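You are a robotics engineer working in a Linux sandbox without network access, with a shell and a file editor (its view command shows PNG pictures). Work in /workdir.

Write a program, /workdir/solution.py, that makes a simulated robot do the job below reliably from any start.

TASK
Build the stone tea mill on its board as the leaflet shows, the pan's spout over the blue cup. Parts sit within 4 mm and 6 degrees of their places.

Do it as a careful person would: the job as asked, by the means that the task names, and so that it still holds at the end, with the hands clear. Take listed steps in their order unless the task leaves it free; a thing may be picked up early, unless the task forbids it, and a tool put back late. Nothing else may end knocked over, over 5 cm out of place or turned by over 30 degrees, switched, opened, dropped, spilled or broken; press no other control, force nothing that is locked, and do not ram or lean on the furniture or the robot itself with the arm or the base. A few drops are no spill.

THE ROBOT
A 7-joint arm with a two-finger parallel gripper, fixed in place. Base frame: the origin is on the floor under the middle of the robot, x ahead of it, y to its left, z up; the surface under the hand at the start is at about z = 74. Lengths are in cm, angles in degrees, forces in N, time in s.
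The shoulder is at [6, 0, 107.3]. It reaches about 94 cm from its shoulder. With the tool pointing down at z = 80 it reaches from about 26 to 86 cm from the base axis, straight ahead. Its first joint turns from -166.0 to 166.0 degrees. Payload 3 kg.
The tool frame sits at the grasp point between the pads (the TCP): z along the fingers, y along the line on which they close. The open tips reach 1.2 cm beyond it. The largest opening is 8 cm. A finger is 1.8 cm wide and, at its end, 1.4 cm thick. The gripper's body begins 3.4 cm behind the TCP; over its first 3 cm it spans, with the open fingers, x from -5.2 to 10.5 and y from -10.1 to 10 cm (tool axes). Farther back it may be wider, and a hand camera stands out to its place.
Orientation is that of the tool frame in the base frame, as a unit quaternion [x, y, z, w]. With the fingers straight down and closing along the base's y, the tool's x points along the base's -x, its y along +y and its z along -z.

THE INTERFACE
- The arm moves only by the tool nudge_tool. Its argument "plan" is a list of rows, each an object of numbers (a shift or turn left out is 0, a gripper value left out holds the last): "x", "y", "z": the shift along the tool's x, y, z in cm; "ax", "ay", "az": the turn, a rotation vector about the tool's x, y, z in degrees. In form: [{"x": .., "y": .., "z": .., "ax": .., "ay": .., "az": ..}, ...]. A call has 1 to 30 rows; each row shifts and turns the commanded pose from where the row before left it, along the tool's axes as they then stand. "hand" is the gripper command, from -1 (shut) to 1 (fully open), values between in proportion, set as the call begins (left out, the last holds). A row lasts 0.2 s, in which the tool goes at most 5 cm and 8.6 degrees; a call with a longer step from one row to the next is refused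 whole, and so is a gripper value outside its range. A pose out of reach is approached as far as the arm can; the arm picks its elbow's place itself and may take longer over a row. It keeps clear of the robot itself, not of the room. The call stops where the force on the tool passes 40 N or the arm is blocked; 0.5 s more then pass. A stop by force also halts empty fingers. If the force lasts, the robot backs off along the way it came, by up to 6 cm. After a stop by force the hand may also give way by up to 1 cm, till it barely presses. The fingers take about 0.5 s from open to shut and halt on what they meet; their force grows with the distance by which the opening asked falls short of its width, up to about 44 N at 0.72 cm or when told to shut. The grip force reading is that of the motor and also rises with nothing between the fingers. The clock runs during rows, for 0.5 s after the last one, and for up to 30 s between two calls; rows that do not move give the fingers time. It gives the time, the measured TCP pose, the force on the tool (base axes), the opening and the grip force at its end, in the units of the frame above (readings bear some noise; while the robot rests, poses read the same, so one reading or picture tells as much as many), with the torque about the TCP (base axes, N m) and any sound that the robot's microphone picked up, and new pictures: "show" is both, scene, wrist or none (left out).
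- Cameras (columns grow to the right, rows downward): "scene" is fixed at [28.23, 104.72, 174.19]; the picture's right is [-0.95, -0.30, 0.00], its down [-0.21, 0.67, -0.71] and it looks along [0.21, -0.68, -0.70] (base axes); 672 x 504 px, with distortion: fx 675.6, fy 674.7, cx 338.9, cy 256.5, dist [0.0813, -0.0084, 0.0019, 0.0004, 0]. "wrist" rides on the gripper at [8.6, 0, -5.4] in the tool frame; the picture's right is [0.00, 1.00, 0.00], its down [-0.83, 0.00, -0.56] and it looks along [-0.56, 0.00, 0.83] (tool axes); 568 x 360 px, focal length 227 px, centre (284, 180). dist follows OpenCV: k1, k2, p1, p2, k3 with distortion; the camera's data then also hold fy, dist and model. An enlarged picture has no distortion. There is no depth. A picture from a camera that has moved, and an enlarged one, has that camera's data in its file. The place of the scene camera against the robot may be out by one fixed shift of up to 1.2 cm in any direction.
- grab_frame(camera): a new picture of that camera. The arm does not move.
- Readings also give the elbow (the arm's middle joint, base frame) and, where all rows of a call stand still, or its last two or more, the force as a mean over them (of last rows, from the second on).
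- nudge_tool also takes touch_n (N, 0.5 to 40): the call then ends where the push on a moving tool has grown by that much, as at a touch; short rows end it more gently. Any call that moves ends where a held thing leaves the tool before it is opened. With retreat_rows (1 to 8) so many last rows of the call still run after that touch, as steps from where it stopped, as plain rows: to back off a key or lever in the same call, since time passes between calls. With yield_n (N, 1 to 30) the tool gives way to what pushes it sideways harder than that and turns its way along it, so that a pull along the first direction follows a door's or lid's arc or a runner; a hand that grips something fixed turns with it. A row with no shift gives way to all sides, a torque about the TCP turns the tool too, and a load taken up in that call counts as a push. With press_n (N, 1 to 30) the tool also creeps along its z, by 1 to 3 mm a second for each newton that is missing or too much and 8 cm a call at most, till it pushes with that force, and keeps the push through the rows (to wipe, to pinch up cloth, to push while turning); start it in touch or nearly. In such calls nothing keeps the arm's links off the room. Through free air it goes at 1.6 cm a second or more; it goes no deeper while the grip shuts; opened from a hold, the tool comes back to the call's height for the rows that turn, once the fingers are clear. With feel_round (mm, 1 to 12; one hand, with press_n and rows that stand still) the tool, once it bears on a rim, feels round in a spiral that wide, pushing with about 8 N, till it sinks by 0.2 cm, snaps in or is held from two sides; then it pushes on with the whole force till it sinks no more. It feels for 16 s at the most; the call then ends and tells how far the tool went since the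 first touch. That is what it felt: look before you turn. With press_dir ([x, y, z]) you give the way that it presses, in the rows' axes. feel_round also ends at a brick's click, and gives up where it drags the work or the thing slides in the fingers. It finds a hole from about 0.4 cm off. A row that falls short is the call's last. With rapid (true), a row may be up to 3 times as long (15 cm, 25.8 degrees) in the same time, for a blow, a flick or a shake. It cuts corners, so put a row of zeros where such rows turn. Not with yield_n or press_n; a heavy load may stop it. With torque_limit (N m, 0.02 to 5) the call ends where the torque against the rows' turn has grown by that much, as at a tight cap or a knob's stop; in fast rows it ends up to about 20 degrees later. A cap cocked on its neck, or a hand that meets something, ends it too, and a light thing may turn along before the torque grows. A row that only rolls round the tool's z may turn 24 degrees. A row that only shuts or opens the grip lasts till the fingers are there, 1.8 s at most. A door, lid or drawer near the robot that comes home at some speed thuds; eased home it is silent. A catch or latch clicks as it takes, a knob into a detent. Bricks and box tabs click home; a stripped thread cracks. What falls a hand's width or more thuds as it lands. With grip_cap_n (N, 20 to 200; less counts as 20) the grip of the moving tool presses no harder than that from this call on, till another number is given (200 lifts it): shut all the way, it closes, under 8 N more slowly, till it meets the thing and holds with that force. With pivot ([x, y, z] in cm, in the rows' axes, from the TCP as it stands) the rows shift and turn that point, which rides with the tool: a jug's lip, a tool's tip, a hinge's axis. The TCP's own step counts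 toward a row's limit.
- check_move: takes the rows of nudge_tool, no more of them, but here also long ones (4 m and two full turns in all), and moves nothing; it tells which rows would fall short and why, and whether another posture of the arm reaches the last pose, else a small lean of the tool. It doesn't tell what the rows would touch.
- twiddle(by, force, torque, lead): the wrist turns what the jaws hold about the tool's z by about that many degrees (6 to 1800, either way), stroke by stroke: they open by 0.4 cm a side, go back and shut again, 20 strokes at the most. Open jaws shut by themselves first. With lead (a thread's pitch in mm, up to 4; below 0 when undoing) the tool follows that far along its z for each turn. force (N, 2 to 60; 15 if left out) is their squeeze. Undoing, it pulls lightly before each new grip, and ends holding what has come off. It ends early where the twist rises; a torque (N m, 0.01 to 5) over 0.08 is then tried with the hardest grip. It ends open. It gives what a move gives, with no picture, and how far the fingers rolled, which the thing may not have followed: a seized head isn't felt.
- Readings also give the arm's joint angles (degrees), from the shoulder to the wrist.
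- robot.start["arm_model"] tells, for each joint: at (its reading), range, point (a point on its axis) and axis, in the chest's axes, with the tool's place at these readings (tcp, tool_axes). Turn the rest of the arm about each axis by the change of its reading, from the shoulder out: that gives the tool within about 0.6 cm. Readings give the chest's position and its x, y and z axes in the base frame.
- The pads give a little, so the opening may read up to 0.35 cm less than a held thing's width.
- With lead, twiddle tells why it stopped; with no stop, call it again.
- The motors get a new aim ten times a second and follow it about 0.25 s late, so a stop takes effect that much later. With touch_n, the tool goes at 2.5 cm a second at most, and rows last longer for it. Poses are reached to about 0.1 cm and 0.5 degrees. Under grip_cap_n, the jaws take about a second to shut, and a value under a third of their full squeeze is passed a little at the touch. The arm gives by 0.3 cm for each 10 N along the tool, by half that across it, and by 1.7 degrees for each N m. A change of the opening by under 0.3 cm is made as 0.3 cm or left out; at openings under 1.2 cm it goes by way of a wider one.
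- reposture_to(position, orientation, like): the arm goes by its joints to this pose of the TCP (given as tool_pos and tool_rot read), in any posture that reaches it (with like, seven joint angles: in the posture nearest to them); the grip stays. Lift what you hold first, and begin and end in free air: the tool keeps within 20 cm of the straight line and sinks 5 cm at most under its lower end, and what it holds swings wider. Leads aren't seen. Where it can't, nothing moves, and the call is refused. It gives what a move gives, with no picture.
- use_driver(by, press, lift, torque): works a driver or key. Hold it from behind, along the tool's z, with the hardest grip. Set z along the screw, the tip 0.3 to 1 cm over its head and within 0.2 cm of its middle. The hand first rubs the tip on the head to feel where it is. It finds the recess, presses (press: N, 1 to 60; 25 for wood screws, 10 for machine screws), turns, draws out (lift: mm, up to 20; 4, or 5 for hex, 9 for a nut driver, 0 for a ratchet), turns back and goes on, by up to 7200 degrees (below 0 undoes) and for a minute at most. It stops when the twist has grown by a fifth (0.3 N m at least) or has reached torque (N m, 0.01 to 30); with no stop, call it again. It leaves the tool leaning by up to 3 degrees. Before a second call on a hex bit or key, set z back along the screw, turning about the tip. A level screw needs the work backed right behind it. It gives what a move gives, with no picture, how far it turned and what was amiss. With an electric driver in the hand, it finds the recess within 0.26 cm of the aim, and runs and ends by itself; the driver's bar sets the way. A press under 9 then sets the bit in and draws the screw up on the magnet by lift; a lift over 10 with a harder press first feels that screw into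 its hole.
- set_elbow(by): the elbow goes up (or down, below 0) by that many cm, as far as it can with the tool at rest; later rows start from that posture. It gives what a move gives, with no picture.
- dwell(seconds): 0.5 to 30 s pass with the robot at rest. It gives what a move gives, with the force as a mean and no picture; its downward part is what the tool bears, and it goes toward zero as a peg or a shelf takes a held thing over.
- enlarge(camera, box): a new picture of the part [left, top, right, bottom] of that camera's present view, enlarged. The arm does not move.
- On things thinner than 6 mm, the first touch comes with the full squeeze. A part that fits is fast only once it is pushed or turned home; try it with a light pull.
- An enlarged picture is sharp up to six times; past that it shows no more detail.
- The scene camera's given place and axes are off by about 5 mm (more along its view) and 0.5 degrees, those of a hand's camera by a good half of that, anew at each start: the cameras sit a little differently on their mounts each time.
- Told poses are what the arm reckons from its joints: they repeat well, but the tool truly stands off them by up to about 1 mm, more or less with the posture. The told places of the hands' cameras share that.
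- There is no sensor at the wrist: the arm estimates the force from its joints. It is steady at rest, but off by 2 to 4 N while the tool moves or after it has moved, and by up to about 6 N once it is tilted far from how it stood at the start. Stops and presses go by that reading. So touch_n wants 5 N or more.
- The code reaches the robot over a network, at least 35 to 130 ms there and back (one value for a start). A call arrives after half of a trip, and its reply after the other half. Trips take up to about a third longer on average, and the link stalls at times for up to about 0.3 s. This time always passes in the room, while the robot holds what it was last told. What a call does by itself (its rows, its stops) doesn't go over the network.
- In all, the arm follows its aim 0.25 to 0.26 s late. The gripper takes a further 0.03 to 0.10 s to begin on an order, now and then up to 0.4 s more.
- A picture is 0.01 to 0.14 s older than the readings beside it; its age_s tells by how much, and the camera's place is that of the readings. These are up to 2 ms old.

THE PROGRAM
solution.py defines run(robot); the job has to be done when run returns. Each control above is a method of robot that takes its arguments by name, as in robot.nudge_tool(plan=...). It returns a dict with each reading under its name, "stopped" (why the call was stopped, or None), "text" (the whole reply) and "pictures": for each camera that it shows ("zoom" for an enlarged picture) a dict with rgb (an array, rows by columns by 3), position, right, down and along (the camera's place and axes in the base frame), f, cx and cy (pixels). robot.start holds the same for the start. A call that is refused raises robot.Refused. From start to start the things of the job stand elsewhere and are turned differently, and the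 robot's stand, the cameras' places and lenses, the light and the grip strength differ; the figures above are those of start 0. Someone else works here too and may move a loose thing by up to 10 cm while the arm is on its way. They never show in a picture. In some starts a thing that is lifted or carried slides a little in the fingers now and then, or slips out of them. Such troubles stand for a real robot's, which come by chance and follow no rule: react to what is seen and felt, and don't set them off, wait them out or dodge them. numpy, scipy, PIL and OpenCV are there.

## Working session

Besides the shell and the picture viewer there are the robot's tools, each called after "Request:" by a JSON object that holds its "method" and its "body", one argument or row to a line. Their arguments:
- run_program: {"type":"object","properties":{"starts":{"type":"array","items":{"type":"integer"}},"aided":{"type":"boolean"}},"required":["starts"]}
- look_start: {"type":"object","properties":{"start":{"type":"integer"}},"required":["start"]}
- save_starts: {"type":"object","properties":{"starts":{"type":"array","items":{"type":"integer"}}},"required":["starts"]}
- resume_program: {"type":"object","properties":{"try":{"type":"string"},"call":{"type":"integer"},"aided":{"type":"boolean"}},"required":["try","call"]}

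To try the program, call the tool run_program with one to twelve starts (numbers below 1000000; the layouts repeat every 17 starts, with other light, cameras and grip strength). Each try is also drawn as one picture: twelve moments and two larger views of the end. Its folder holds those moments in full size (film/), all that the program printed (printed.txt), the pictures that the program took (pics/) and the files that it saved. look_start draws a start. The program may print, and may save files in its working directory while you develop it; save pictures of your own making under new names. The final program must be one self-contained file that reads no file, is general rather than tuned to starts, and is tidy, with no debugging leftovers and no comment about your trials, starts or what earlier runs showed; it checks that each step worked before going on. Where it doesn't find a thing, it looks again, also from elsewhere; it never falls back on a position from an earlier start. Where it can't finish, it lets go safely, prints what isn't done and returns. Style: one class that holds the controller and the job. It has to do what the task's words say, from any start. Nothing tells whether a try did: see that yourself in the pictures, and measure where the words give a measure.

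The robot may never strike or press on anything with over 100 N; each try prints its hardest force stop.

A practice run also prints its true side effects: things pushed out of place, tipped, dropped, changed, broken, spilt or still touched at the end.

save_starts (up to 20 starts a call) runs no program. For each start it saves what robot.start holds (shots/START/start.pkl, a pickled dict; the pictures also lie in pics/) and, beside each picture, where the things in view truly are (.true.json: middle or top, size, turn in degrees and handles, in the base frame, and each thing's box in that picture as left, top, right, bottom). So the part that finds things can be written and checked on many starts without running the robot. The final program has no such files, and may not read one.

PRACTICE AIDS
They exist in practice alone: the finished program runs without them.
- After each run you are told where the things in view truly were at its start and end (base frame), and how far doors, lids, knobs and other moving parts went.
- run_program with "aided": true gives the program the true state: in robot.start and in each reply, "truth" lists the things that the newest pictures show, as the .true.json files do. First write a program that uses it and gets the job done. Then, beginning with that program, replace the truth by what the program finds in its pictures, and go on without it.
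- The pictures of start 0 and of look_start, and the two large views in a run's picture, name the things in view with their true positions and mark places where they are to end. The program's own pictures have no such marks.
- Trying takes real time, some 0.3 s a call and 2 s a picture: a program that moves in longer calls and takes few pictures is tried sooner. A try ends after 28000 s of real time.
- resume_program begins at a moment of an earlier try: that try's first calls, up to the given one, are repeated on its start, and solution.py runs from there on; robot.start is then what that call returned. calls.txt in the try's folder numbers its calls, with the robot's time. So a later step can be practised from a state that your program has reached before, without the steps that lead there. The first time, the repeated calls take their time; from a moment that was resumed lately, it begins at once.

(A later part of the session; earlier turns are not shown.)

```bash
cd /workdir; cat mk.sh; cat src/a_geom.py src/b_things.py
```

```text
#!/bin/bash
# mk.sh [final | state.pkl]
cd /workdir
if [ "$1" = final ]; then cat src/?_*.py > solution.py
else { cat src/?_*.py; echo; echo "RESUME = '${1:+/workdir/$1}'"; cat dev/wrap.py; [ -n "$2" ] && cat $2; } > solution.py; fi
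python -m py_compile solution.py && wc -l solution.py
"""Build the stone tea mill on its board, in the order of the leaflet.

Every thing is known by its shape.  The wrist camera, calibrated on the fingers
and the board, finds things by colour and measures them by their edges: on the
table, in the fingers and on the mill.  Each part is gripped where the hand has
room, measured again over its seat, put in by touch and then checked.
Lengths are in cm, angles in degrees, forces in N; poses are 4 x 4 matrices.
"""
from contextlib import suppress
from itertools import islice, product
from operator import itemgetter
from types import SimpleNamespace as Record

import cv2
import numpy as np
from scipy.spatial.transform import Rotation


# ---------------------------------------------------------------- poses

def frame(rot=None, pos=(0, 0, 0)):
    pose = np.eye(4)
    if rot is not None:
        pose[:3, :3] = rot
    pose[:3, 3] = pos
    return pose


def shift(x=0, y=0, z=0):
    return frame(pos=(x, y, z))


def turn(axis, degrees):
    return frame(Rotation.from_euler(axis, degrees, degrees=True).as_matrix())


def inv(pose):
    return frame(pose[:3, :3].T, -pose[:3, :3].T @ pose[:3, 3])


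def apply(pose, pts):
    return np.asarray(pts, float) @ pose[:3, :3].T + pose[:3, 3]


def from_twist(v):
    """The pose that a shift and a rotation vector stand for."""
    return frame(Rotation.from_rotvec(v[3:], degrees=True).as_matrix(), v[:3])


def to_twist(pose):
    return np.r_[pose[:3, 3], Rotation.from_matrix(pose[:3, :3]).as_rotvec(degrees=True)]


def apart(a, b):
    """Distance and angle between two poses."""
    v = to_twist(inv(a) @ b)
    return np.linalg.norm(v[:3]), np.linalg.norm(v[3:])


def wrap(angle, low=-180):
    return (angle - low) % 360 + low


def heading(v):
    return np.degrees(np.arctan2(v[1], v[0]))


def yaw_of(pose):
    """The turn about the vertical that is left when the lean is taken out."""
    return heading((pose[0, 0] + pose[1, 1], pose[1, 0] - pose[0, 1]))


def lean_of(pose):
    return np.degrees(np.arccos(np.clip(pose[2, 2], -1, 1)))


def unit(v):
    return v / (np.linalg.norm(v, axis=-1, keepdims=True) + 1e-9)


# ---------------------------------------------------------------- shapes

def lathe(*profile, at=(0, 0)):
    """A turned body from (radius, height) pairs, bottom up."""
    r, z = np.array(profile, float).T
    return Record(r=r, z=z, at=at,
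                  lo=np.r_[np.subtract(at, r.max()), z[0]], hi=np.r_[np.add(at, r.max()), z[-1]])


def block(*limits, slope=0):
    """A box from its x, y and z limits; its front may slope back."""
    lo, hi = np.sort(np.array(limits, float), axis=1).T
    return Record(r=None, lo=lo, hi=hi, slope=slope)


def outside(bodies, pts):
    """Roughly how far points lie outside of a set of bodies; negative inside."""
    x, y, z = np.moveaxis(pts, -1, 0)
    gap = np.full(x.shape, np.inf)
    for body in bodies:
        if body.r is None:
            side = np.maximum(np.maximum(body.lo[0] - x, x - body.hi[0]),
                              np.maximum(body.lo[1] + body.slope * z - y, y - body.hi[1]))
        else:
            side = np.hypot(x - body.at[0], y - body.at[1]) - np.interp(z, body.z, body.r)
        gap = np.minimum(gap, np.maximum(side, np.maximum(body.lo[2] - z, z - body.hi[2])))
    return gap


def outside_shape(shape, pts):
    return np.maximum(outside(shape.solid, pts), -outside(shape.hollow, pts))


def ring(radius, z, at=(0, 0), span=(0, 360)):
    """Edge points (place and direction) round a level circle."""
    a = np.radians(np.linspace(*span, int(np.clip(30 * radius, 20, 80)), endpoint=False))
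    c, s = np.cos(a), np.sin(a)
    return np.c_[at[0] + radius * c, at[1] + radius * s, z + 0 * a, -s, c, 0 * a]


def line(a, b):
    """Edge points (place and direction) along a straight edge, short of its ends."""
    a, b = np.array(a, float), np.array(b, float)
    count = int(np.clip(np.linalg.norm(b - a) / 0.22, 5, 40))
    share = np.linspace(0.1, 0.9, count)[:, None]
    return np.c_[a + share * (b - a), unit(b - a) + 0 * share]


def loop(*corners):
    return np.vstack([line(a, b) for a, b in zip(corners, corners[1:] + corners[:1])])


def rectangle(x0, x1, y0, y1, z):
    return loop((x0, y0, z), (x1, y0, z), (x1, y1, z), (x0, y1, z))


def lattice(lo, hi, step):
    axes = [np.linspace(a, b, int(np.ceil((b - a) / step)) + 1) for a, b in zip(lo, hi)]
    return np.stack(np.meshgrid(*axes, indexing='ij'), -1).reshape(-1, len(axes))


def make_shape(solid, edges, hollow=(), tint=None):
    """Solid bodies less hollow ones, with the edges and the tint that show in a picture."""
    lo = np.min([body.lo for body in solid], axis=0)
    hi = np.max([body.hi for body in solid], axis=0)
    return Record(solid=solid, hollow=hollow, edges=np.vstack([np.zeros((0, 6)), *edges]),
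                  tint=tint, lo=lo, hi=hi, middle=(lo + hi) / 2, radius=np.linalg.norm(hi - lo) / 2,
                  skin=None, round=all(body.r is not None for body in solid))


def bulk_of(shape):
    """Points that fill a shape, its hollows too."""
    pts = lattice(shape.lo + 0.01, shape.hi - 0.01, shape.radius / 20)
    return pts[outside(shape.solid, pts) < 0]


def skin_of(shape):
    """Points that cover the surface of a shape."""
    if shape.skin is None:
        step = max(0.2, shape.radius / 70)
        pts = lattice(shape.lo, shape.hi, step)
        shape.skin = pts[np.abs(outside_shape(shape, pts)) < 0.55 * step]
    return shape.skin


def contour(body, eye):
    """Edge points where the curved side of a turned body leaves the sight of an eye."""
    r, z = np.r_[0, body.r, 0], np.r_[body.z[0], body.z, body.z[-1]]
    dr, dz = np.diff(r), np.diff(z)
    reach, bearing = np.hypot(*eye[:2]) + 1e-9, np.arctan2(eye[1], eye[0])
    limit = (r[:-1] * dz + (eye[2] - z[:-1]) * dr) / (reach * np.maximum(dz, 1e-9))
    edges = [np.zeros((0, 6))]
    for i in np.flatnonzero((np.abs(limit) < 1) & (dz > 0.6)):
        for a in bearing + np.arccos(limit[i]) * np.array([-1, 1]):
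            edges.append(line(*[(r[j] * np.cos(a), r[j] * np.sin(a), z[j]) for j in (i, i + 1)]))
    for i in range(1, len(r) - 1):
        rim = ring(r[i], z[i])
        facing = rim[:, :2] @ eye[:2] / (r[i] * reach)
        edges.append(rim[(facing > limit[i - 1]) != (facing > limit[i])])
    return np.vstack(edges)


def hidden(shape, pts, eye):
    """Which points a shape hides from an eye, all in the shape's frame."""
    ray = unit(eye - pts)
    with np.errstate(divide='ignore', invalid='ignore'):
        ends = np.stack([(shape.lo - pts) / ray, (shape.hi - pts) / ray])
    first = np.maximum(ends.min(0).max(1), 0.12)
    last = np.minimum(ends.max(0).min(1), np.linalg.norm(eye - pts, axis=1))
    cut = last > first
    if cut.any():
        along = first[cut, None] + np.linspace(0, 1, 60) ** 1.5 * (last - first)[cut, None]
        probes = pts[cut, None] + along[..., None] * ray[cut, None]
        cut[cut] = (outside_shape(shape, probes) < -0.03).any(1)
    return cut


# ---------------------------------------------------------------- the things

TABLE = 74.0
# Tints, as warmth and greenness against the table's.
PALE, DARK, GREY, COPPER, RED = (0, 0.1), (-0.02, -0.17), (-0.34, -0.01), (0.35, -0.17), (0.46, -0.55)

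CORNERS = [(4, 4), (-4, 4), (4, -4), (-4, -4)]     # of the legs, about the mill's axis
MILL_AT, CUP_AT, BRUSH_AT = (-5.75, 0), (5.05, 0), (9.95, 4.2)
LEGS_AT = [(MILL_AT[0] + x, y) for x, y in CORNERS]
RACK_HOLES = [(-10, 0.8), (-6, 0.8), (-2, 0.8), (2, 0.8), (6, 0.6), (10, 0.8)]
SOCKET_Z, SOCKET_DEPTH, CRANK_TIP = 2.1, 2.3, 5.22

BOARD = make_shape(
    [block((-12.25, 12.25), (-6.5, 6.5), (0, 2.4))],
    [rectangle(-12.24, 12.24, -6.49, 6.49, 2.35), rectangle(-12.25, 12.25, -6.5, 6.5, 0.03),
     ring(2.3, 2.4, CUP_AT)]
    + [ring(r, z, at) for at in LEGS_AT + [BRUSH_AT] for r, z in ((0.86, 2.4), (0.735, 2.28))],
    [lathe((0.735, 1), (0.735, 2.28), (0.86, 2.4), (0.86, 3), at=at) for at in LEGS_AT + [BRUSH_AT]]
    + [lathe((2.3, 0.9), (2.3, 3), at=CUP_AT)], tint=DARK)
RACK = make_shape(
    [block((-12.2, 12.2), (-2.2, 2.2), (0, 2))],
    [rectangle(-12.2, 12.2, -2.17, 2.17, 1.95), rectangle(-12.2, 12.2, -2.2, 2.2, 0.03)]
    + [ring(r, 2, (x, 0)) for x, r in RACK_HOLES],
    [lathe((r, 0.6), (r, 3), at=(x, 0)) for x, r in RACK_HOLES], tint=DARK)
LEAFLET = make_shape(
    [block((-21, 21), (-10, 10), (0, 26.5), slope=0.6)],
    [loop((-21.1, -9.8, 0.45), (21.1, -9.8, 0.45), (21.1, 5.85, 26.5), (-21.1, 5.85, 26.5))], tint=GREY)
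LEG = make_shape(
    [lathe((0.56, 0), (0.7, 0.25), (0.7, 1.299), (1.155, 1.3), (1.155, 7.3), (0.7, 7.301),
           (0.7, 8.35), (0.56, 8.6))],
    [ring(1.155, 1.3), ring(1.155, 7.3), ring(0.7, 1.3), ring(0.7, 7.3),
     ring(0.56, 0), ring(0.56, 8.6)], tint=PALE)
SEAT = make_shape(
    [lathe((0.9, 1.4), (0.9, 3.3), (0.72, 3.6)), block((-5.6, 5.6), (-5.6, 5.6), (0, 1.4))],
    [rectangle(-5.59, 5.59, -5.59, 5.59, 1.35), rectangle(-5.6, 5.6, -5.6, 5.6, 0.03),
     ring(0.9, 1.4), ring(0.72, 3.6)]
    + [ring(r, z, at) for at in CORNERS for r, z in ((0.89, 1.4), (0.735, 1.24))],
    [lathe((0.735, -1), (0.735, 1.24), (0.89, 1.4), (0.89, 2), at=at) for at in CORNERS], tint=DARK)
CUP = make_shape(
    [lathe((1.93, 0), (2.3, 2.4), (2.81, 4.95))],
    [ring(2.81, 4.95), ring(2.57, 4.95)],
    [lathe((1.7, 0.5), (2.57, 4.95), (2.57, 6))], tint=GREY)
PAN = make_shape(
    [lathe((6.82, 0), (6.82, 2.1)), block((0, 9.8), (-1.35, 1.35), (0, 2.1))],
    [ring(6.62, 0.38, span=(12, 348)), ring(0.93, 0.4), line((9.8, -1.15, 0.38), (9.8, 1.15, 0.38))]
    + [line((6.8, side * y, z), (9.8, side * y, z)) for side in (-1, 1)
       for y, z in ((1.35, 0), (1.35, 2.1), (1.15, 0.38))]
    + [line((9.8, y, 0), (9.8, y, 2.1)) for y in (-1.35, 1.35)],
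    [lathe((6.62, 0.4), (6.62, 3)), lathe((0.93, -1), (0.93, 1)),
     block((0, 11), (-1.15, 1.15), (0.4, 3))], tint=COPPER)
BED = make_shape(
    [lathe((4.5, 0.1), (4.5, 3.18), (1.34, 3.181), (1.34, 5.38), (1.11, 5.7))],
    [ring(4.5, 3.18), ring(1.34, 3.2), ring(1.11, 5.7)], tint=GREY)
RUNNER = make_shape(
    [lathe((4.5, 0.15), (4.5, 3.98), (4.3, 4.2))],
    [ring(1.65, 4.2), ring(1.45, 4.0),
     loop(*[(4.46, y, SOCKET_Z + z) for y, z in ((-0.62, -0.62), (0.62, -0.62),
                                                 (0.62, 0.62), (-0.62, 0.62))])],
    [lathe((1.45, -1), (1.45, 4.0), (1.65, 4.2), (1.65, 5))], tint=GREY)
CRANK = make_shape(
    [block((-1.28, 1.42), (-1.1, 1.1), (0, 1.2)), block((0, CRANK_TIP), (-0.6, 0.6), (0, 1.2))],
    [ring(0.51, 1.08)]
    + [line((x0, side * y0, z), (x1, side * y1, z)) for z in (0.02, 1.17) for side in (-1, 1)
       for x0, y0, x1, y1 in ((-1.28, 0, -1.28, 1.1), (-1.28, 1.09, 1.42, 1.09),
                              (1.42, 0.6, 4.95, 0.6), (CRANK_TIP, 0, CRANK_TIP, 0.45))],
    [lathe((0.51, -1), (0.51, 1.08), (0.62, 1.2), (0.62, 2))], tint=PALE)
HANDLE = make_shape(
    [lathe((0.35, 0), (0.44, 0.15), (0.44, 1.199), (0.79, 1.2), (0.935, 4.0), (0.845, 5.18),
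           (0.505, 5.6))],
    [ring(0.79, 1.2), ring(0.505, 5.6)], tint=RED)
HOPPER = make_shape(
    [lathe((1.22, 0), (1.38, 0.2), (1.38, 1.199), (2.0, 1.2), (2.8, 2.42), (2.8, 3.57))],
    [ring(2.8, 3.57), ring(2.56, 3.57), ring(2.55, 2.52), ring(1.08, 1.37)],
    [lathe((1.08, -1), (1.08, 1.37), (2.55, 2.52), (2.56, 4))], tint=PALE)
BRUSH = make_shape(
    [lathe((0.55, 0), (0.65, 0.2), (0.65, 5.97), (0.72, 5.971), (0.72, 7.2), (1.21, 9.6),
           (0.92, 10.3))],
    [ring(0.72, 5.97), ring(0.72, 7.2), ring(0.92, 10.3)], tint=PALE)


def make_part(shape, on, home, entry, hold, width, gap, faces=0, spins=range(0, 360, 10),
              way=(0, 0, -1), squeeze=200, push=12):
    """How a part goes onto the mill and how it is held.

    on, home:    the thing that takes it, and its pose in that thing's frame
    way, entry:  the direction in which it goes in, and how deep;  push: how hard at most
    faces:       how many turns of it look alike (0: all)
    hold, spins: the grasp point in it, and how that may be turned about its axis
    width, gap:  the opening of the fingers on it and round it;  squeeze: their force
    """
    return Record(shape=shape, on=on, home=home, entry=entry, hold=hold, width=width, gap=gap,
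                  faces=faces, spins=spins, way=np.array(way), squeeze=squeeze, push=push)


PARTS = {           # in the leaflet's order
    **{f'leg {i + 1}': make_part(LEG, 'board', shift(*at, 1.1), 1.3, (0, 0, 6.3), 2.3, 4.2)
       for i, at in enumerate(LEGS_AT)},
    'seat': make_part(SEAT, 'board', shift(*MILL_AT, 8.4), 1.3, (0, 0, 3.0), 1.8, 3.6, faces=4),
    'cup': make_part(CUP, 'board', shift(*CUP_AT, 0.9), 1.5, (0, 0, 4.3), 5.6, 7.2, squeeze=25),
    'pan': make_part(PAN, 'seat', shift(z=1.4), 2.2, (0, 6.68, 2.05), 0.25, 1.8, faces=1,
                     spins=range(-50, 240, 10)),
    'bed stone': make_part(BED, 'pan', shift(z=0.4), 1.8, (0, 0, 4.75), 2.7, 4.6),
    'runner stone': make_part(RUNNER, 'bed stone', shift(z=3.2) @ turn('z', -90), 2.5,
                              (0, 2.8, 3.9), 3.35, 4.3, faces=1),
    'crank arm': make_part(CRANK, 'runner stone',
                           shift(4.5 - SOCKET_DEPTH + CRANK_TIP, 0, SOCKET_Z - 0.6) @ turn('z', 180),
                           SOCKET_DEPTH, (0, 0, 1.5), 2.2, 3.6, faces=1, spins=[0], way=(1, 0, 0),
                           push=6),
    'crank handle': make_part(HANDLE, 'crank arm', shift(), 1.2, (0, 0, 3.8), 1.85, 3.4, push=7),
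    'hopper': make_part(HOPPER, 'runner stone', shift(z=3), 1.2, (0, 0, 3.1), 5.6, 7.2, squeeze=25),
    'brush': make_part(BRUSH, 'board', shift(*BRUSH_AT, 0.9), 1.5, (0, 0, 7.3), 1.6, 3.8),
}
SHAPES = {'board': BOARD, 'leaflet': LEAFLET, 'rack': RACK,
          **{name: part.shape for name, part in PARTS.items()}}


# ---------------------------------------------------------------- the hand

DOWN = turn('y', 180)                   # the tool pointing down, its camera looking along +x
MOUNT = shift(8.6, 0, -5.5) @ turn('y', -34.22) @ turn('z', 90)      # the told camera
WRIST_F, WRIST_SIZE = 226.8, np.array([568, 360])
SHOULDER, REACH = np.array([6, 0, 107.3]), 70       # the reach is that of the wrist
YAW_RANGE = (-108, 198)                 # of the tool against the arm's direction
BODY = [block((-2.2, 2.2), (-10.2, 10.2), (-5, -3.4)),
        block((-3.2, 3.2), (-10.4, 10.4), (-12, -5)),
        block((-5.3, 0), (-3, 3), (-10, -4.6)),
        block((6.7, 10.6), (-1.9, 1.9), (-9, -4.4)),
        block((0, 9), (-1.2, 1.2), (-12, -7)),
        block((-5.5, 5.5), (-5.5, 5.5), (-30, -10.5))]


def fingers(opening):
    """The two fingers at an opening, as boxes in the tool's frame."""
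    return [block((-half, half), side * (opening / 2 + np.array(depths)), heights)
            for side in (-1, 1)
            for half, depths, heights in ((0.92, (0, 1.35), (-0.7, 1.1)),
                                          (1.1, (0.45, 2.0), (-1.5, -0.6)),
                                          (1.1, (0.9, 2.7), (-3.4, -1.5)))]


def hull(bodies, step):
    """Points on the faces of some boxes."""
    grids = [lattice(body.lo, body.hi, step) for body in bodies]
    return np.vstack([pts[outside([body], pts) > -1e-6] for body, pts in zip(bodies, grids)])


BODY_POINTS = np.vstack([hull(BODY[:-1], 1), hull(BODY[-1:], 2)])
WRIST_POINTS = np.array([(6.3 * np.cos(a), y, -6.3 * np.sin(a))
                         for a in np.linspace(0, np.pi, 15) for y in np.linspace(-9, 9, 13)])
PALM = make_shape([block((-2, 2), (-10, 10), (-10, -3.5))], [])
```

```bash
cd /workdir; cat src/c_vision.py src/d_search.py src/e_room.py
```

```text
# ---------------------------------------------------------------- measuring in pictures

OPPONENT = np.array([[1 / 3, 0.8, -1], [1 / 3, 0, 2], [1 / 3, -0.8, -1]], np.float32)


def view_from(tool, mount, opening):
    """What the wrist camera takes in at a pose of the tool."""
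    return Record(tool=tool, pose=tool @ mount, f=WRIST_F, size=WRIST_SIZE, centre=WRIST_SIZE / 2,
                  hand=[(make_shape(fingers(opening), []), tool), (PALM, tool)])


def make_view(picture, mount, opening):
    """A wrist picture as brightness, warmth and greenness, with its gradients and place."""
    axes = np.column_stack([picture['right'], picture['down'], picture['along']])
    camera = frame(Rotation.from_matrix(axes).as_matrix(), picture['position'])
    view = view_from(camera @ inv(MOUNT), mount, opening)
    rgb = np.asarray(picture['rgb'], np.float32)
    view.size, view.f = np.array(rgb.shape[1::-1]), picture['f']
    view.centre = np.array([picture['cx'], picture['cy']]) - 0.5
    view.colour = np.log(cv2.GaussianBlur(rgb, (0, 0), 1.0) + 25) @ OPPONENT
    view.gx, view.gy = (cv2.Sobel(view.colour, cv2.CV_32F, *way, scale=1 / 8)
                        for way in ((1, 0), (0, 1)))
    view.noise = float(np.median(np.sqrt((view.gx ** 2 + view.gy ** 2).sum(2))))
    return view


def project(view, pts):
    """Pixels and depths of points."""
    local = apply(inv(view.pose), pts)
    depth = np.maximum(local[..., 2], 1e-3)
    return local[..., :2] / depth[..., None] * view.f + view.centre, depth


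def in_picture(view, pixels, border=3):
    return ((pixels > border) & (pixels < view.size - 1 - border)).all(-1)


def sample(image, pixels):
    pixels = pixels.astype(np.float32)
    return cv2.remap(image, pixels[..., 0], pixels[..., 1], cv2.INTER_LINEAR)


def in_sight(view, pts, things):
    """Which points show in a view past the hand and some (shape, pose) pairs."""
    seen = in_picture(view, project(view, pts)[0])
    for shape, pose in things + view.hand:
        if seen.any():
            back = inv(pose)
            seen[seen] = ~hidden(shape, apply(back, pts[seen]), apply(back, view.pose[:3, 3]))
    return seen


def edges_in_sight(view, shape, pose, others):
    edges = shape.edges
    if shape.solid[0].r is not None:
        edges = np.vstack([edges, contour(shape.solid[0], apply(inv(pose), view.pose[:3, 3]))])
    return edges[in_sight(view, apply(pose, edges[:, :3]), [(shape, pose)] + others)]


def match_edges(view, pose, edges, tolerance):
    """Pair edge points with the nearest clear edges of a picture.

    Gives the points, the direction in which the picture measures each of them,
    how far each is off that way, and how good each match is (0 to 1).
    """
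    pts = apply(pose, edges[:, :3])
    pixels, depth = project(view, pts)
    along = unit(project(view, pts + 0.01 * edges[:, 3:] @ pose[:3, :3].T)[0] - pixels)
    across = along[:, ::-1] * (-1, 1)
    scale = view.f / depth
    width = np.maximum(tolerance * scale, 0.7)
    reach = int(min(2.5 * np.median(width), 45)) + 2
    steps = np.arange(-reach, reach + 1.0)
    track = pixels[:, None] + steps[:, None] * across[:, None]
    gx, gy = (sum(sample(g, track + k * along[:, None]) for k in (-2, 0, 2)) / 3
              for g in (view.gx, view.gy))
    rise, askew = (np.linalg.norm(gx * way[:, None, :1] + gy * way[:, None, 1:], axis=2)
                   for way in (across, along))
    before, here, after = rise[:, :-2], rise[:, 1:-1], rise[:, 2:]
    peak = (here > before) & (here >= after) & (here > 2 * askew[:, 1:-1])
    at = steps[1:-1] + peak * 0.5 * (before - after) / np.minimum(before - 2 * here + after, -1e-9)
    clear = peak * here ** 2 / (here ** 2 + (3 * view.noise + 0.006) ** 2)
    score = clear * np.exp(-0.5 * (at / width[:, None]) ** 2)
    best = np.arange(len(pts)), score.argmax(1)
    slope = -(across * (pixels - view.centre)).sum(1) / view.f
    return pts, np.c_[across, slope] @ view.pose[:3, :3].T, at[best] / scale, score[best]


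def leverage(axes, pts, ways):
    """How far a twist of a frame moves points along given directions."""
    ways = ways @ axes[:3, :3]
    return np.c_[ways, np.radians(np.cross(apply(inv(axes), pts), ways))]


def fit(shape, pose, views, slack, others=(), axes=None, reach=0.5, finest=0.03):
    """Move a shape from a guessed pose onto its edges in some views.

    slack tells how far it may be off along and about the axes (level ones through
    its middle, unless given), reach how far the edges are sought at first.
    Gives the pose, the share of its edges found (quality) and how many show (count).
    """
    if axes is None:
        axes = frame(pos=apply(pose, shape.middle))
    stiffness = 1 / np.maximum(slack, 1e-4) ** 2
    local, moved = inv(axes) @ pose, np.zeros(6)
    rounds = int(np.ceil(np.log(reach / finest) / np.log(1.45))) + 1
    for i, tolerance in enumerate([*np.geomspace(reach, finest, rounds), finest, finest]):
        if i in (0, rounds // 2 + 1):
            shown = [(view, edges_in_sight(view, shape, pose, list(others))) for view in views]
        matches = [match_edges(view, pose, edges, tolerance)
                   for view, edges in shown if len(edges) > 5]
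        if not matches:
            return Record(pose=pose, quality=0.0, count=0)
        pts, ways, off, score = (np.concatenate(column) for column in zip(*matches))
        rows = leverage(frame(axes[:3, :3], apply(axes, moved[:3])), pts, ways)
        weight = score / (0.1 ** 2 + tolerance ** 2)
        moved += np.linalg.solve(rows.T @ (rows * weight[:, None]) + np.diag(stiffness),
                                 rows.T @ (weight * off) - stiffness * moved)
        pose = axes @ from_twist(moved) @ local
    return Record(pose=pose, quality=float(score.mean()), count=len(score))


def calibrate(views, board, others):
    """The camera's true place on the tool and the board's pose, from views of the board."""
    mount, board = MOUNT, shift(z=TABLE - board[2, 3]) @ board
    stiffness = np.diag(1 / np.array([1, 1, 1, 1, 1, 1, 2, 2, 1e-3, 1e-3, 1e-3, 5]) ** 2)
    for tolerance in (0.8, 0.7, 0.6, 0.5, 0.4, 0.3, 0.2, 0.15, 0.1, 0.08, 0.06, 0.05, 0.04, 0.04):
        normal, pull = stiffness.copy(), np.zeros(12)
        for view in views:
            view.pose = view.tool @ mount
            edges = edges_in_sight(view, BOARD, board, others)
            if len(edges) > 5:
                pts, ways, off, score = match_edges(view, board, edges, tolerance)
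                rows = np.c_[-leverage(view.pose, pts, ways), leverage(board, pts, ways)]
                normal += rows.T @ (rows * score[:, None]) / 0.1 ** 2
                pull += rows.T @ (score * off) / 0.1 ** 2
        step = np.linalg.solve(normal, pull)
        mount, board = mount @ from_twist(step[:6]), board @ from_twist(step[6:])
    return mount, board
# ---------------------------------------------------------------- finding things

SWEEP = ((36, (-36, 0, 36)), (53, (46, 23, 0, -23, -46)), (69, (-42, -21, 0, 21, 42)))
SEARCH_ORDER = ['rack', 'seat', 'pan', 'runner stone', 'bed stone', 'cup', 'crank handle', 'brush',
                'hopper', 'leg 1', 'leg 2', 'leg 3', 'leg 4', 'crank arm']


def table_colour(views):
    """The commonest warm colour in some views."""
    pixels = np.vstack([view.colour[::6, ::6, 1:].reshape(-1, 2) for view in views])
    pixels = pixels[pixels[:, 0] > 0.08]
    colour = np.median(pixels, axis=0)
    for width in (0.1, 0.06, 0.06):
        colour = np.median(pixels[np.abs(pixels - colour).max(1) < width], axis=0)
    return colour


def sharpness(view, pts):
    """Pixels to the centimetre at some points; nought outside of the picture."""
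    distance = np.linalg.norm(pts - view.pose[:3, 3], axis=-1)
    return in_picture(view, project(view, pts)[0]) * view.f / distance


def tint_map(views, colour, tint, pts):
    """How much of a tint (0 to 1) a grid of points shows, taken over all views."""
    total, weights, metric = 0, 1e-9, np.array([1, 3])
    for view in views:
        off = (sample(view.colour, project(view, pts)[0])[..., 1:] - colour - tint) * metric
        share = 1.1 - 1.1 * np.linalg.norm(off, axis=-1) / np.linalg.norm(metric * tint)
        weight = sharpness(view, pts) ** 3
        total, weights = total + weight * share.clip(0, 1), weights + weight
    return (total / weights).astype(np.float32)


def guesses(shape, rest, views, colour, centre, reach):
    """Poses round a place, likeliest first, where the tint fits a shape at rest."""
    bulk = apply(rest, bulk_of(shape))
    share, levels = np.histogram(bulk[:, 2], 6)
    level = np.average(levels[1:] + levels[:-1], weights=(share / share.max()) ** 4) / 2
    if shape is LEAFLET:
        level = TABLE + 0.5         # only its foot stands out against the table
    middle = np.r_[(bulk.min(0) + bulk.max(0))[:2] / 2, 0]
    span = np.linalg.norm((bulk - middle)[:, :2], axis=1).max()
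    rest, cell = shift(*-middle) @ rest, 0.35 if span < 10 else 0.6

    def grid(half):
        ticks = cell * np.arange(-(half // cell), half // cell + 1)
        return np.dstack([*np.meshgrid(ticks, ticks), np.full((len(ticks),) * 2, level)])

    pts, around = grid(reach + span + 2) + (*centre[:2], 0), grid(span + 2)
    shown = tint_map(views, colour, shape.tint, pts)
    best, yaws = np.zeros(shown.shape), np.zeros(shown.shape)
    all_round = shape.round and abs(rest[2, 2]) > 0.99
    for yaw in [0] if all_round else range(0, 360, 6):
        gap = outside(shape.solid, apply(inv(turn('z', yaw) @ rest), around))
        inner, outer = gap < 0, (gap > 0.7) & (gap < 2)
        score = cv2.filter2D(shown, -1, inner / inner.sum() - outer / outer.sum())
        yaws[score > best], best = yaw, np.maximum(best, score)
    best[np.linalg.norm(pts[..., :2] - centre[:2], axis=-1) > reach] = 0
    while best.max() > 0.1:
        at = np.unravel_index(best.argmax(), best.shape)
        place = shift(*pts[at][:2]) @ turn('z', yaws[at])
        ends = [0] if all_round else [0, 180]
        yield best[at], [place @ turn('z', end) @ rest for end in ends]
        best[np.linalg.norm(pts - pts[at], axis=-1) < np.clip(span, 1.5, 6)] = 0


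def overlaps(shape, pose, others):
    """Whether a shape lies where something else is known to be; a peg may stand in the rack."""
    pts = apply(pose, bulk_of(shape)[::7])
    return any((outside(other.solid, apply(inv(place), pts)) < 0).mean() > 0.17
               for other, place in others if not (other is RACK and shape.round))


def swept(pose, pts):
    """Points of a shape at every whole degree of a turn about its axis."""
    return np.stack([apply(pose @ turn('z', yaw), pts) for yaw in range(360)])


def face_spout(pose, views, colour):
    """The pan's pose, turned to where its spout shows."""
    spout = lattice((8, -1.5, 1), (9.6, 1.5, 1), 0.2)
    return pose @ turn('z', tint_map(views, colour, COPPER, swept(pose, spout)).mean(1).argmax())


def face_socket(pose, view, others):
    """The runner's pose, turned to where a view shows its socket, or None."""
    mouth = swept(pose, lattice((4.5, -0.5, SOCKET_Z - 0.3), (4.5, 0.5, SOCKET_Z + 0.5), 0.1))
    light = sample(view.colour, project(view, mouth)[0])[..., 0].mean(1)
    middle = mouth.mean(1)
    facing = (unit(middle - apply(pose, (0, 0, SOCKET_Z))) * unit(view.pose[:3, 3] - middle)).sum(1)
    seen = (facing > 0.15) & in_sight(view, middle, others)
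    dark = np.minimum(np.roll(light, 16), np.roll(light, -16)) - light
    dark *= seen & np.roll(seen, 16) & np.roll(seen, -16)
    return pose @ turn('z', dark.argmax()) if dark.max() > 0.15 else None


def search(shape, rests, views, colour, centre, reach, others):
    """The best match of a shape near a place, or None: by tint first, then by edges."""
    best, slack = None, np.array([1, 1, 0.5 if shape.round else 0.05, 0.01, 0.01, 5])
    for rest in rests:
        free = (guess for guess in guesses(shape, rest, views, colour, centre, reach)
                if not overlaps(shape, guess[1][0], others))
        for tint, poses in islice(free, 8):
            middle = apply(poses[0], shape.middle)
            near = sorted(views, key=lambda view: -sharpness(view, middle))[:int(5 + shape.radius)]
            if shape is PAN:
                poses = [face_spout(fit(shape, poses[0], near, slack, reach=1).pose, near, colour)]
            if shape is LEAFLET:
                poses = [pose for pose in poses if pose[:2, 1] @ pose[:2, 3] > 0]
            for pose in poses:
                found = fit(shape, pose, near, slack, others,
                            reach=max(0.7, shape.radius / 15), finest=0.1)
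                found.tint, found.merit = tint, found.quality * tint ** 0.5
                if (found.count > 30 and (best is None or found.merit > best.merit)
                        and not overlaps(shape, found.pose, others)):
                    best = found
    return best


# ---------------------------------------------------------------- room to move

CELL, MARGINS = 0.25, (0.15, 0.5, 1.0, 1.6, 2.4)


def to_polar(tool):
    """A tool pose as bearing, radius, height, turn against the arm and lean."""
    arm, upright = tool[:2, 3] - SHOULDER[:2], tool @ DOWN
    yaw = yaw_of(upright)
    lean = to_twist(turn('z', -yaw) @ upright)[3:5]
    return np.r_[heading(arm), np.linalg.norm(arm), tool[2, 3], wrap(yaw - heading(arm), -135), lean]


def from_polar(v):
    return (shift(*SHOULDER[:2]) @ turn('z', v[0]) @ shift(v[1], 0, v[2]) @ turn('z', v[3])
            @ from_twist([0, 0, 0, *v[4:], 0]) @ DOWN)


def eased(start, end, step):
    """Poses from one polar pose to another, slow at both ends."""
    poses = [from_polar(v) for v in np.linspace(start, end, 9)]
    length = 8 * max(max(way / step, angle / 7.5) for way, angle in map(apart, poses, poses[1:]))
    shares = (1 - np.cos(np.linspace(0, np.pi, int(1.6 * length) + 3))) / 2
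    return [from_polar(start + share * (end - start)) for share in shares[1:] if length > 0.005]


def rows_along(poses):
    return [dict(zip(('x', 'y', 'z', 'ax', 'ay', 'az'), to_twist(inv(a) @ b).tolist()))
            for a, b in zip(poses, poses[1:])]


def wrist_of(tool):
    """The frame of the arm's wrist, which sits behind the hand and towards the elbow."""
    up, flange = -tool[:3, 2], apply(tool, (0, 0, -20.7))
    side = unit(np.cross(up, flange - SHOULDER - (0, 0, 25)))
    out = np.cross(side, up)
    return frame(np.c_[out, side, up], flange - 8.8 * out)


def within_reach(tool):
    arm = tool[:2, 3] - SHOULDER[:2]
    return (YAW_RANGE[0] < wrap(yaw_of(tool @ DOWN) - heading(arm), -135) < YAW_RANGE[1]
            and 18 < np.linalg.norm(wrist_of(tool)[:3, 3] - SHOULDER) < REACH)


def cells(pts):
    return tuple(np.clip(np.round(pts[:, :2] / CELL).astype(int) + 480, 0, 959).T)


def make_relief(things):
    """A map of the heights of some things, with a layer grown by each of the margins."""
    heights = np.zeros((960, 960), np.float32)
    for shape, pose in things:
        pts = apply(pose, skin_of(shape))
        np.maximum.at(heights, cells(pts), pts[:, 2])
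    layers = []
    for margin in MARGINS:
        disc = cv2.getStructuringElement(cv2.MORPH_ELLIPSE, (2 * round(margin / CELL) + 1,) * 2)
        layers.append(np.maximum(cv2.dilate(heights, disc) + margin, TABLE + 0.1))
    return np.dstack(layers)


def shortfall(relief, tool, load):
    """How far the hand, with more points in its frame, must rise to keep each margin."""
    pts = np.vstack([apply(tool, np.vstack([BODY_POINTS, load])),
                     apply(wrist_of(tool), WRIST_POINTS)])
    return (relief[cells(pts)] - pts[:, 2:]).max(0)


def strain(relief, tool, load):
    """How cramped and awkward a pose of the tool is; infinite if it can't be had."""
    if not within_reach(tool):
        return np.inf
    cramped = shortfall(relief, tool, load) > 0
    polar = to_polar(tool)
    return (np.inf if cramped[0] else cramped @ (0, 8, 3, 1, 0.3)
            + np.linalg.norm(polar[4:]) / 7 + ((polar[3] - 30) / 150) ** 2)


def grips_of(part):
    """Poses of the tool on a part, each with how much it is disliked."""
    flips = (0, 180) if part.faces == 1 else (0,)
    return [(turn('z', spin) @ shift(*part.hold) @ turn('z', flip) @ turn('y', pitch) @ DOWN,
             100 * (flip > 0 and part.shape is CRANK))
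            for spin in part.spins for flip in flips for pitch in (0, -10, 10, -20, 20, -30, 30)]


def turns_of(part):
    """The turns in which a part may go home."""
    return [turn('z', yaw) for yaw in range(0, 360, 360 // (part.faces or 24))]
```

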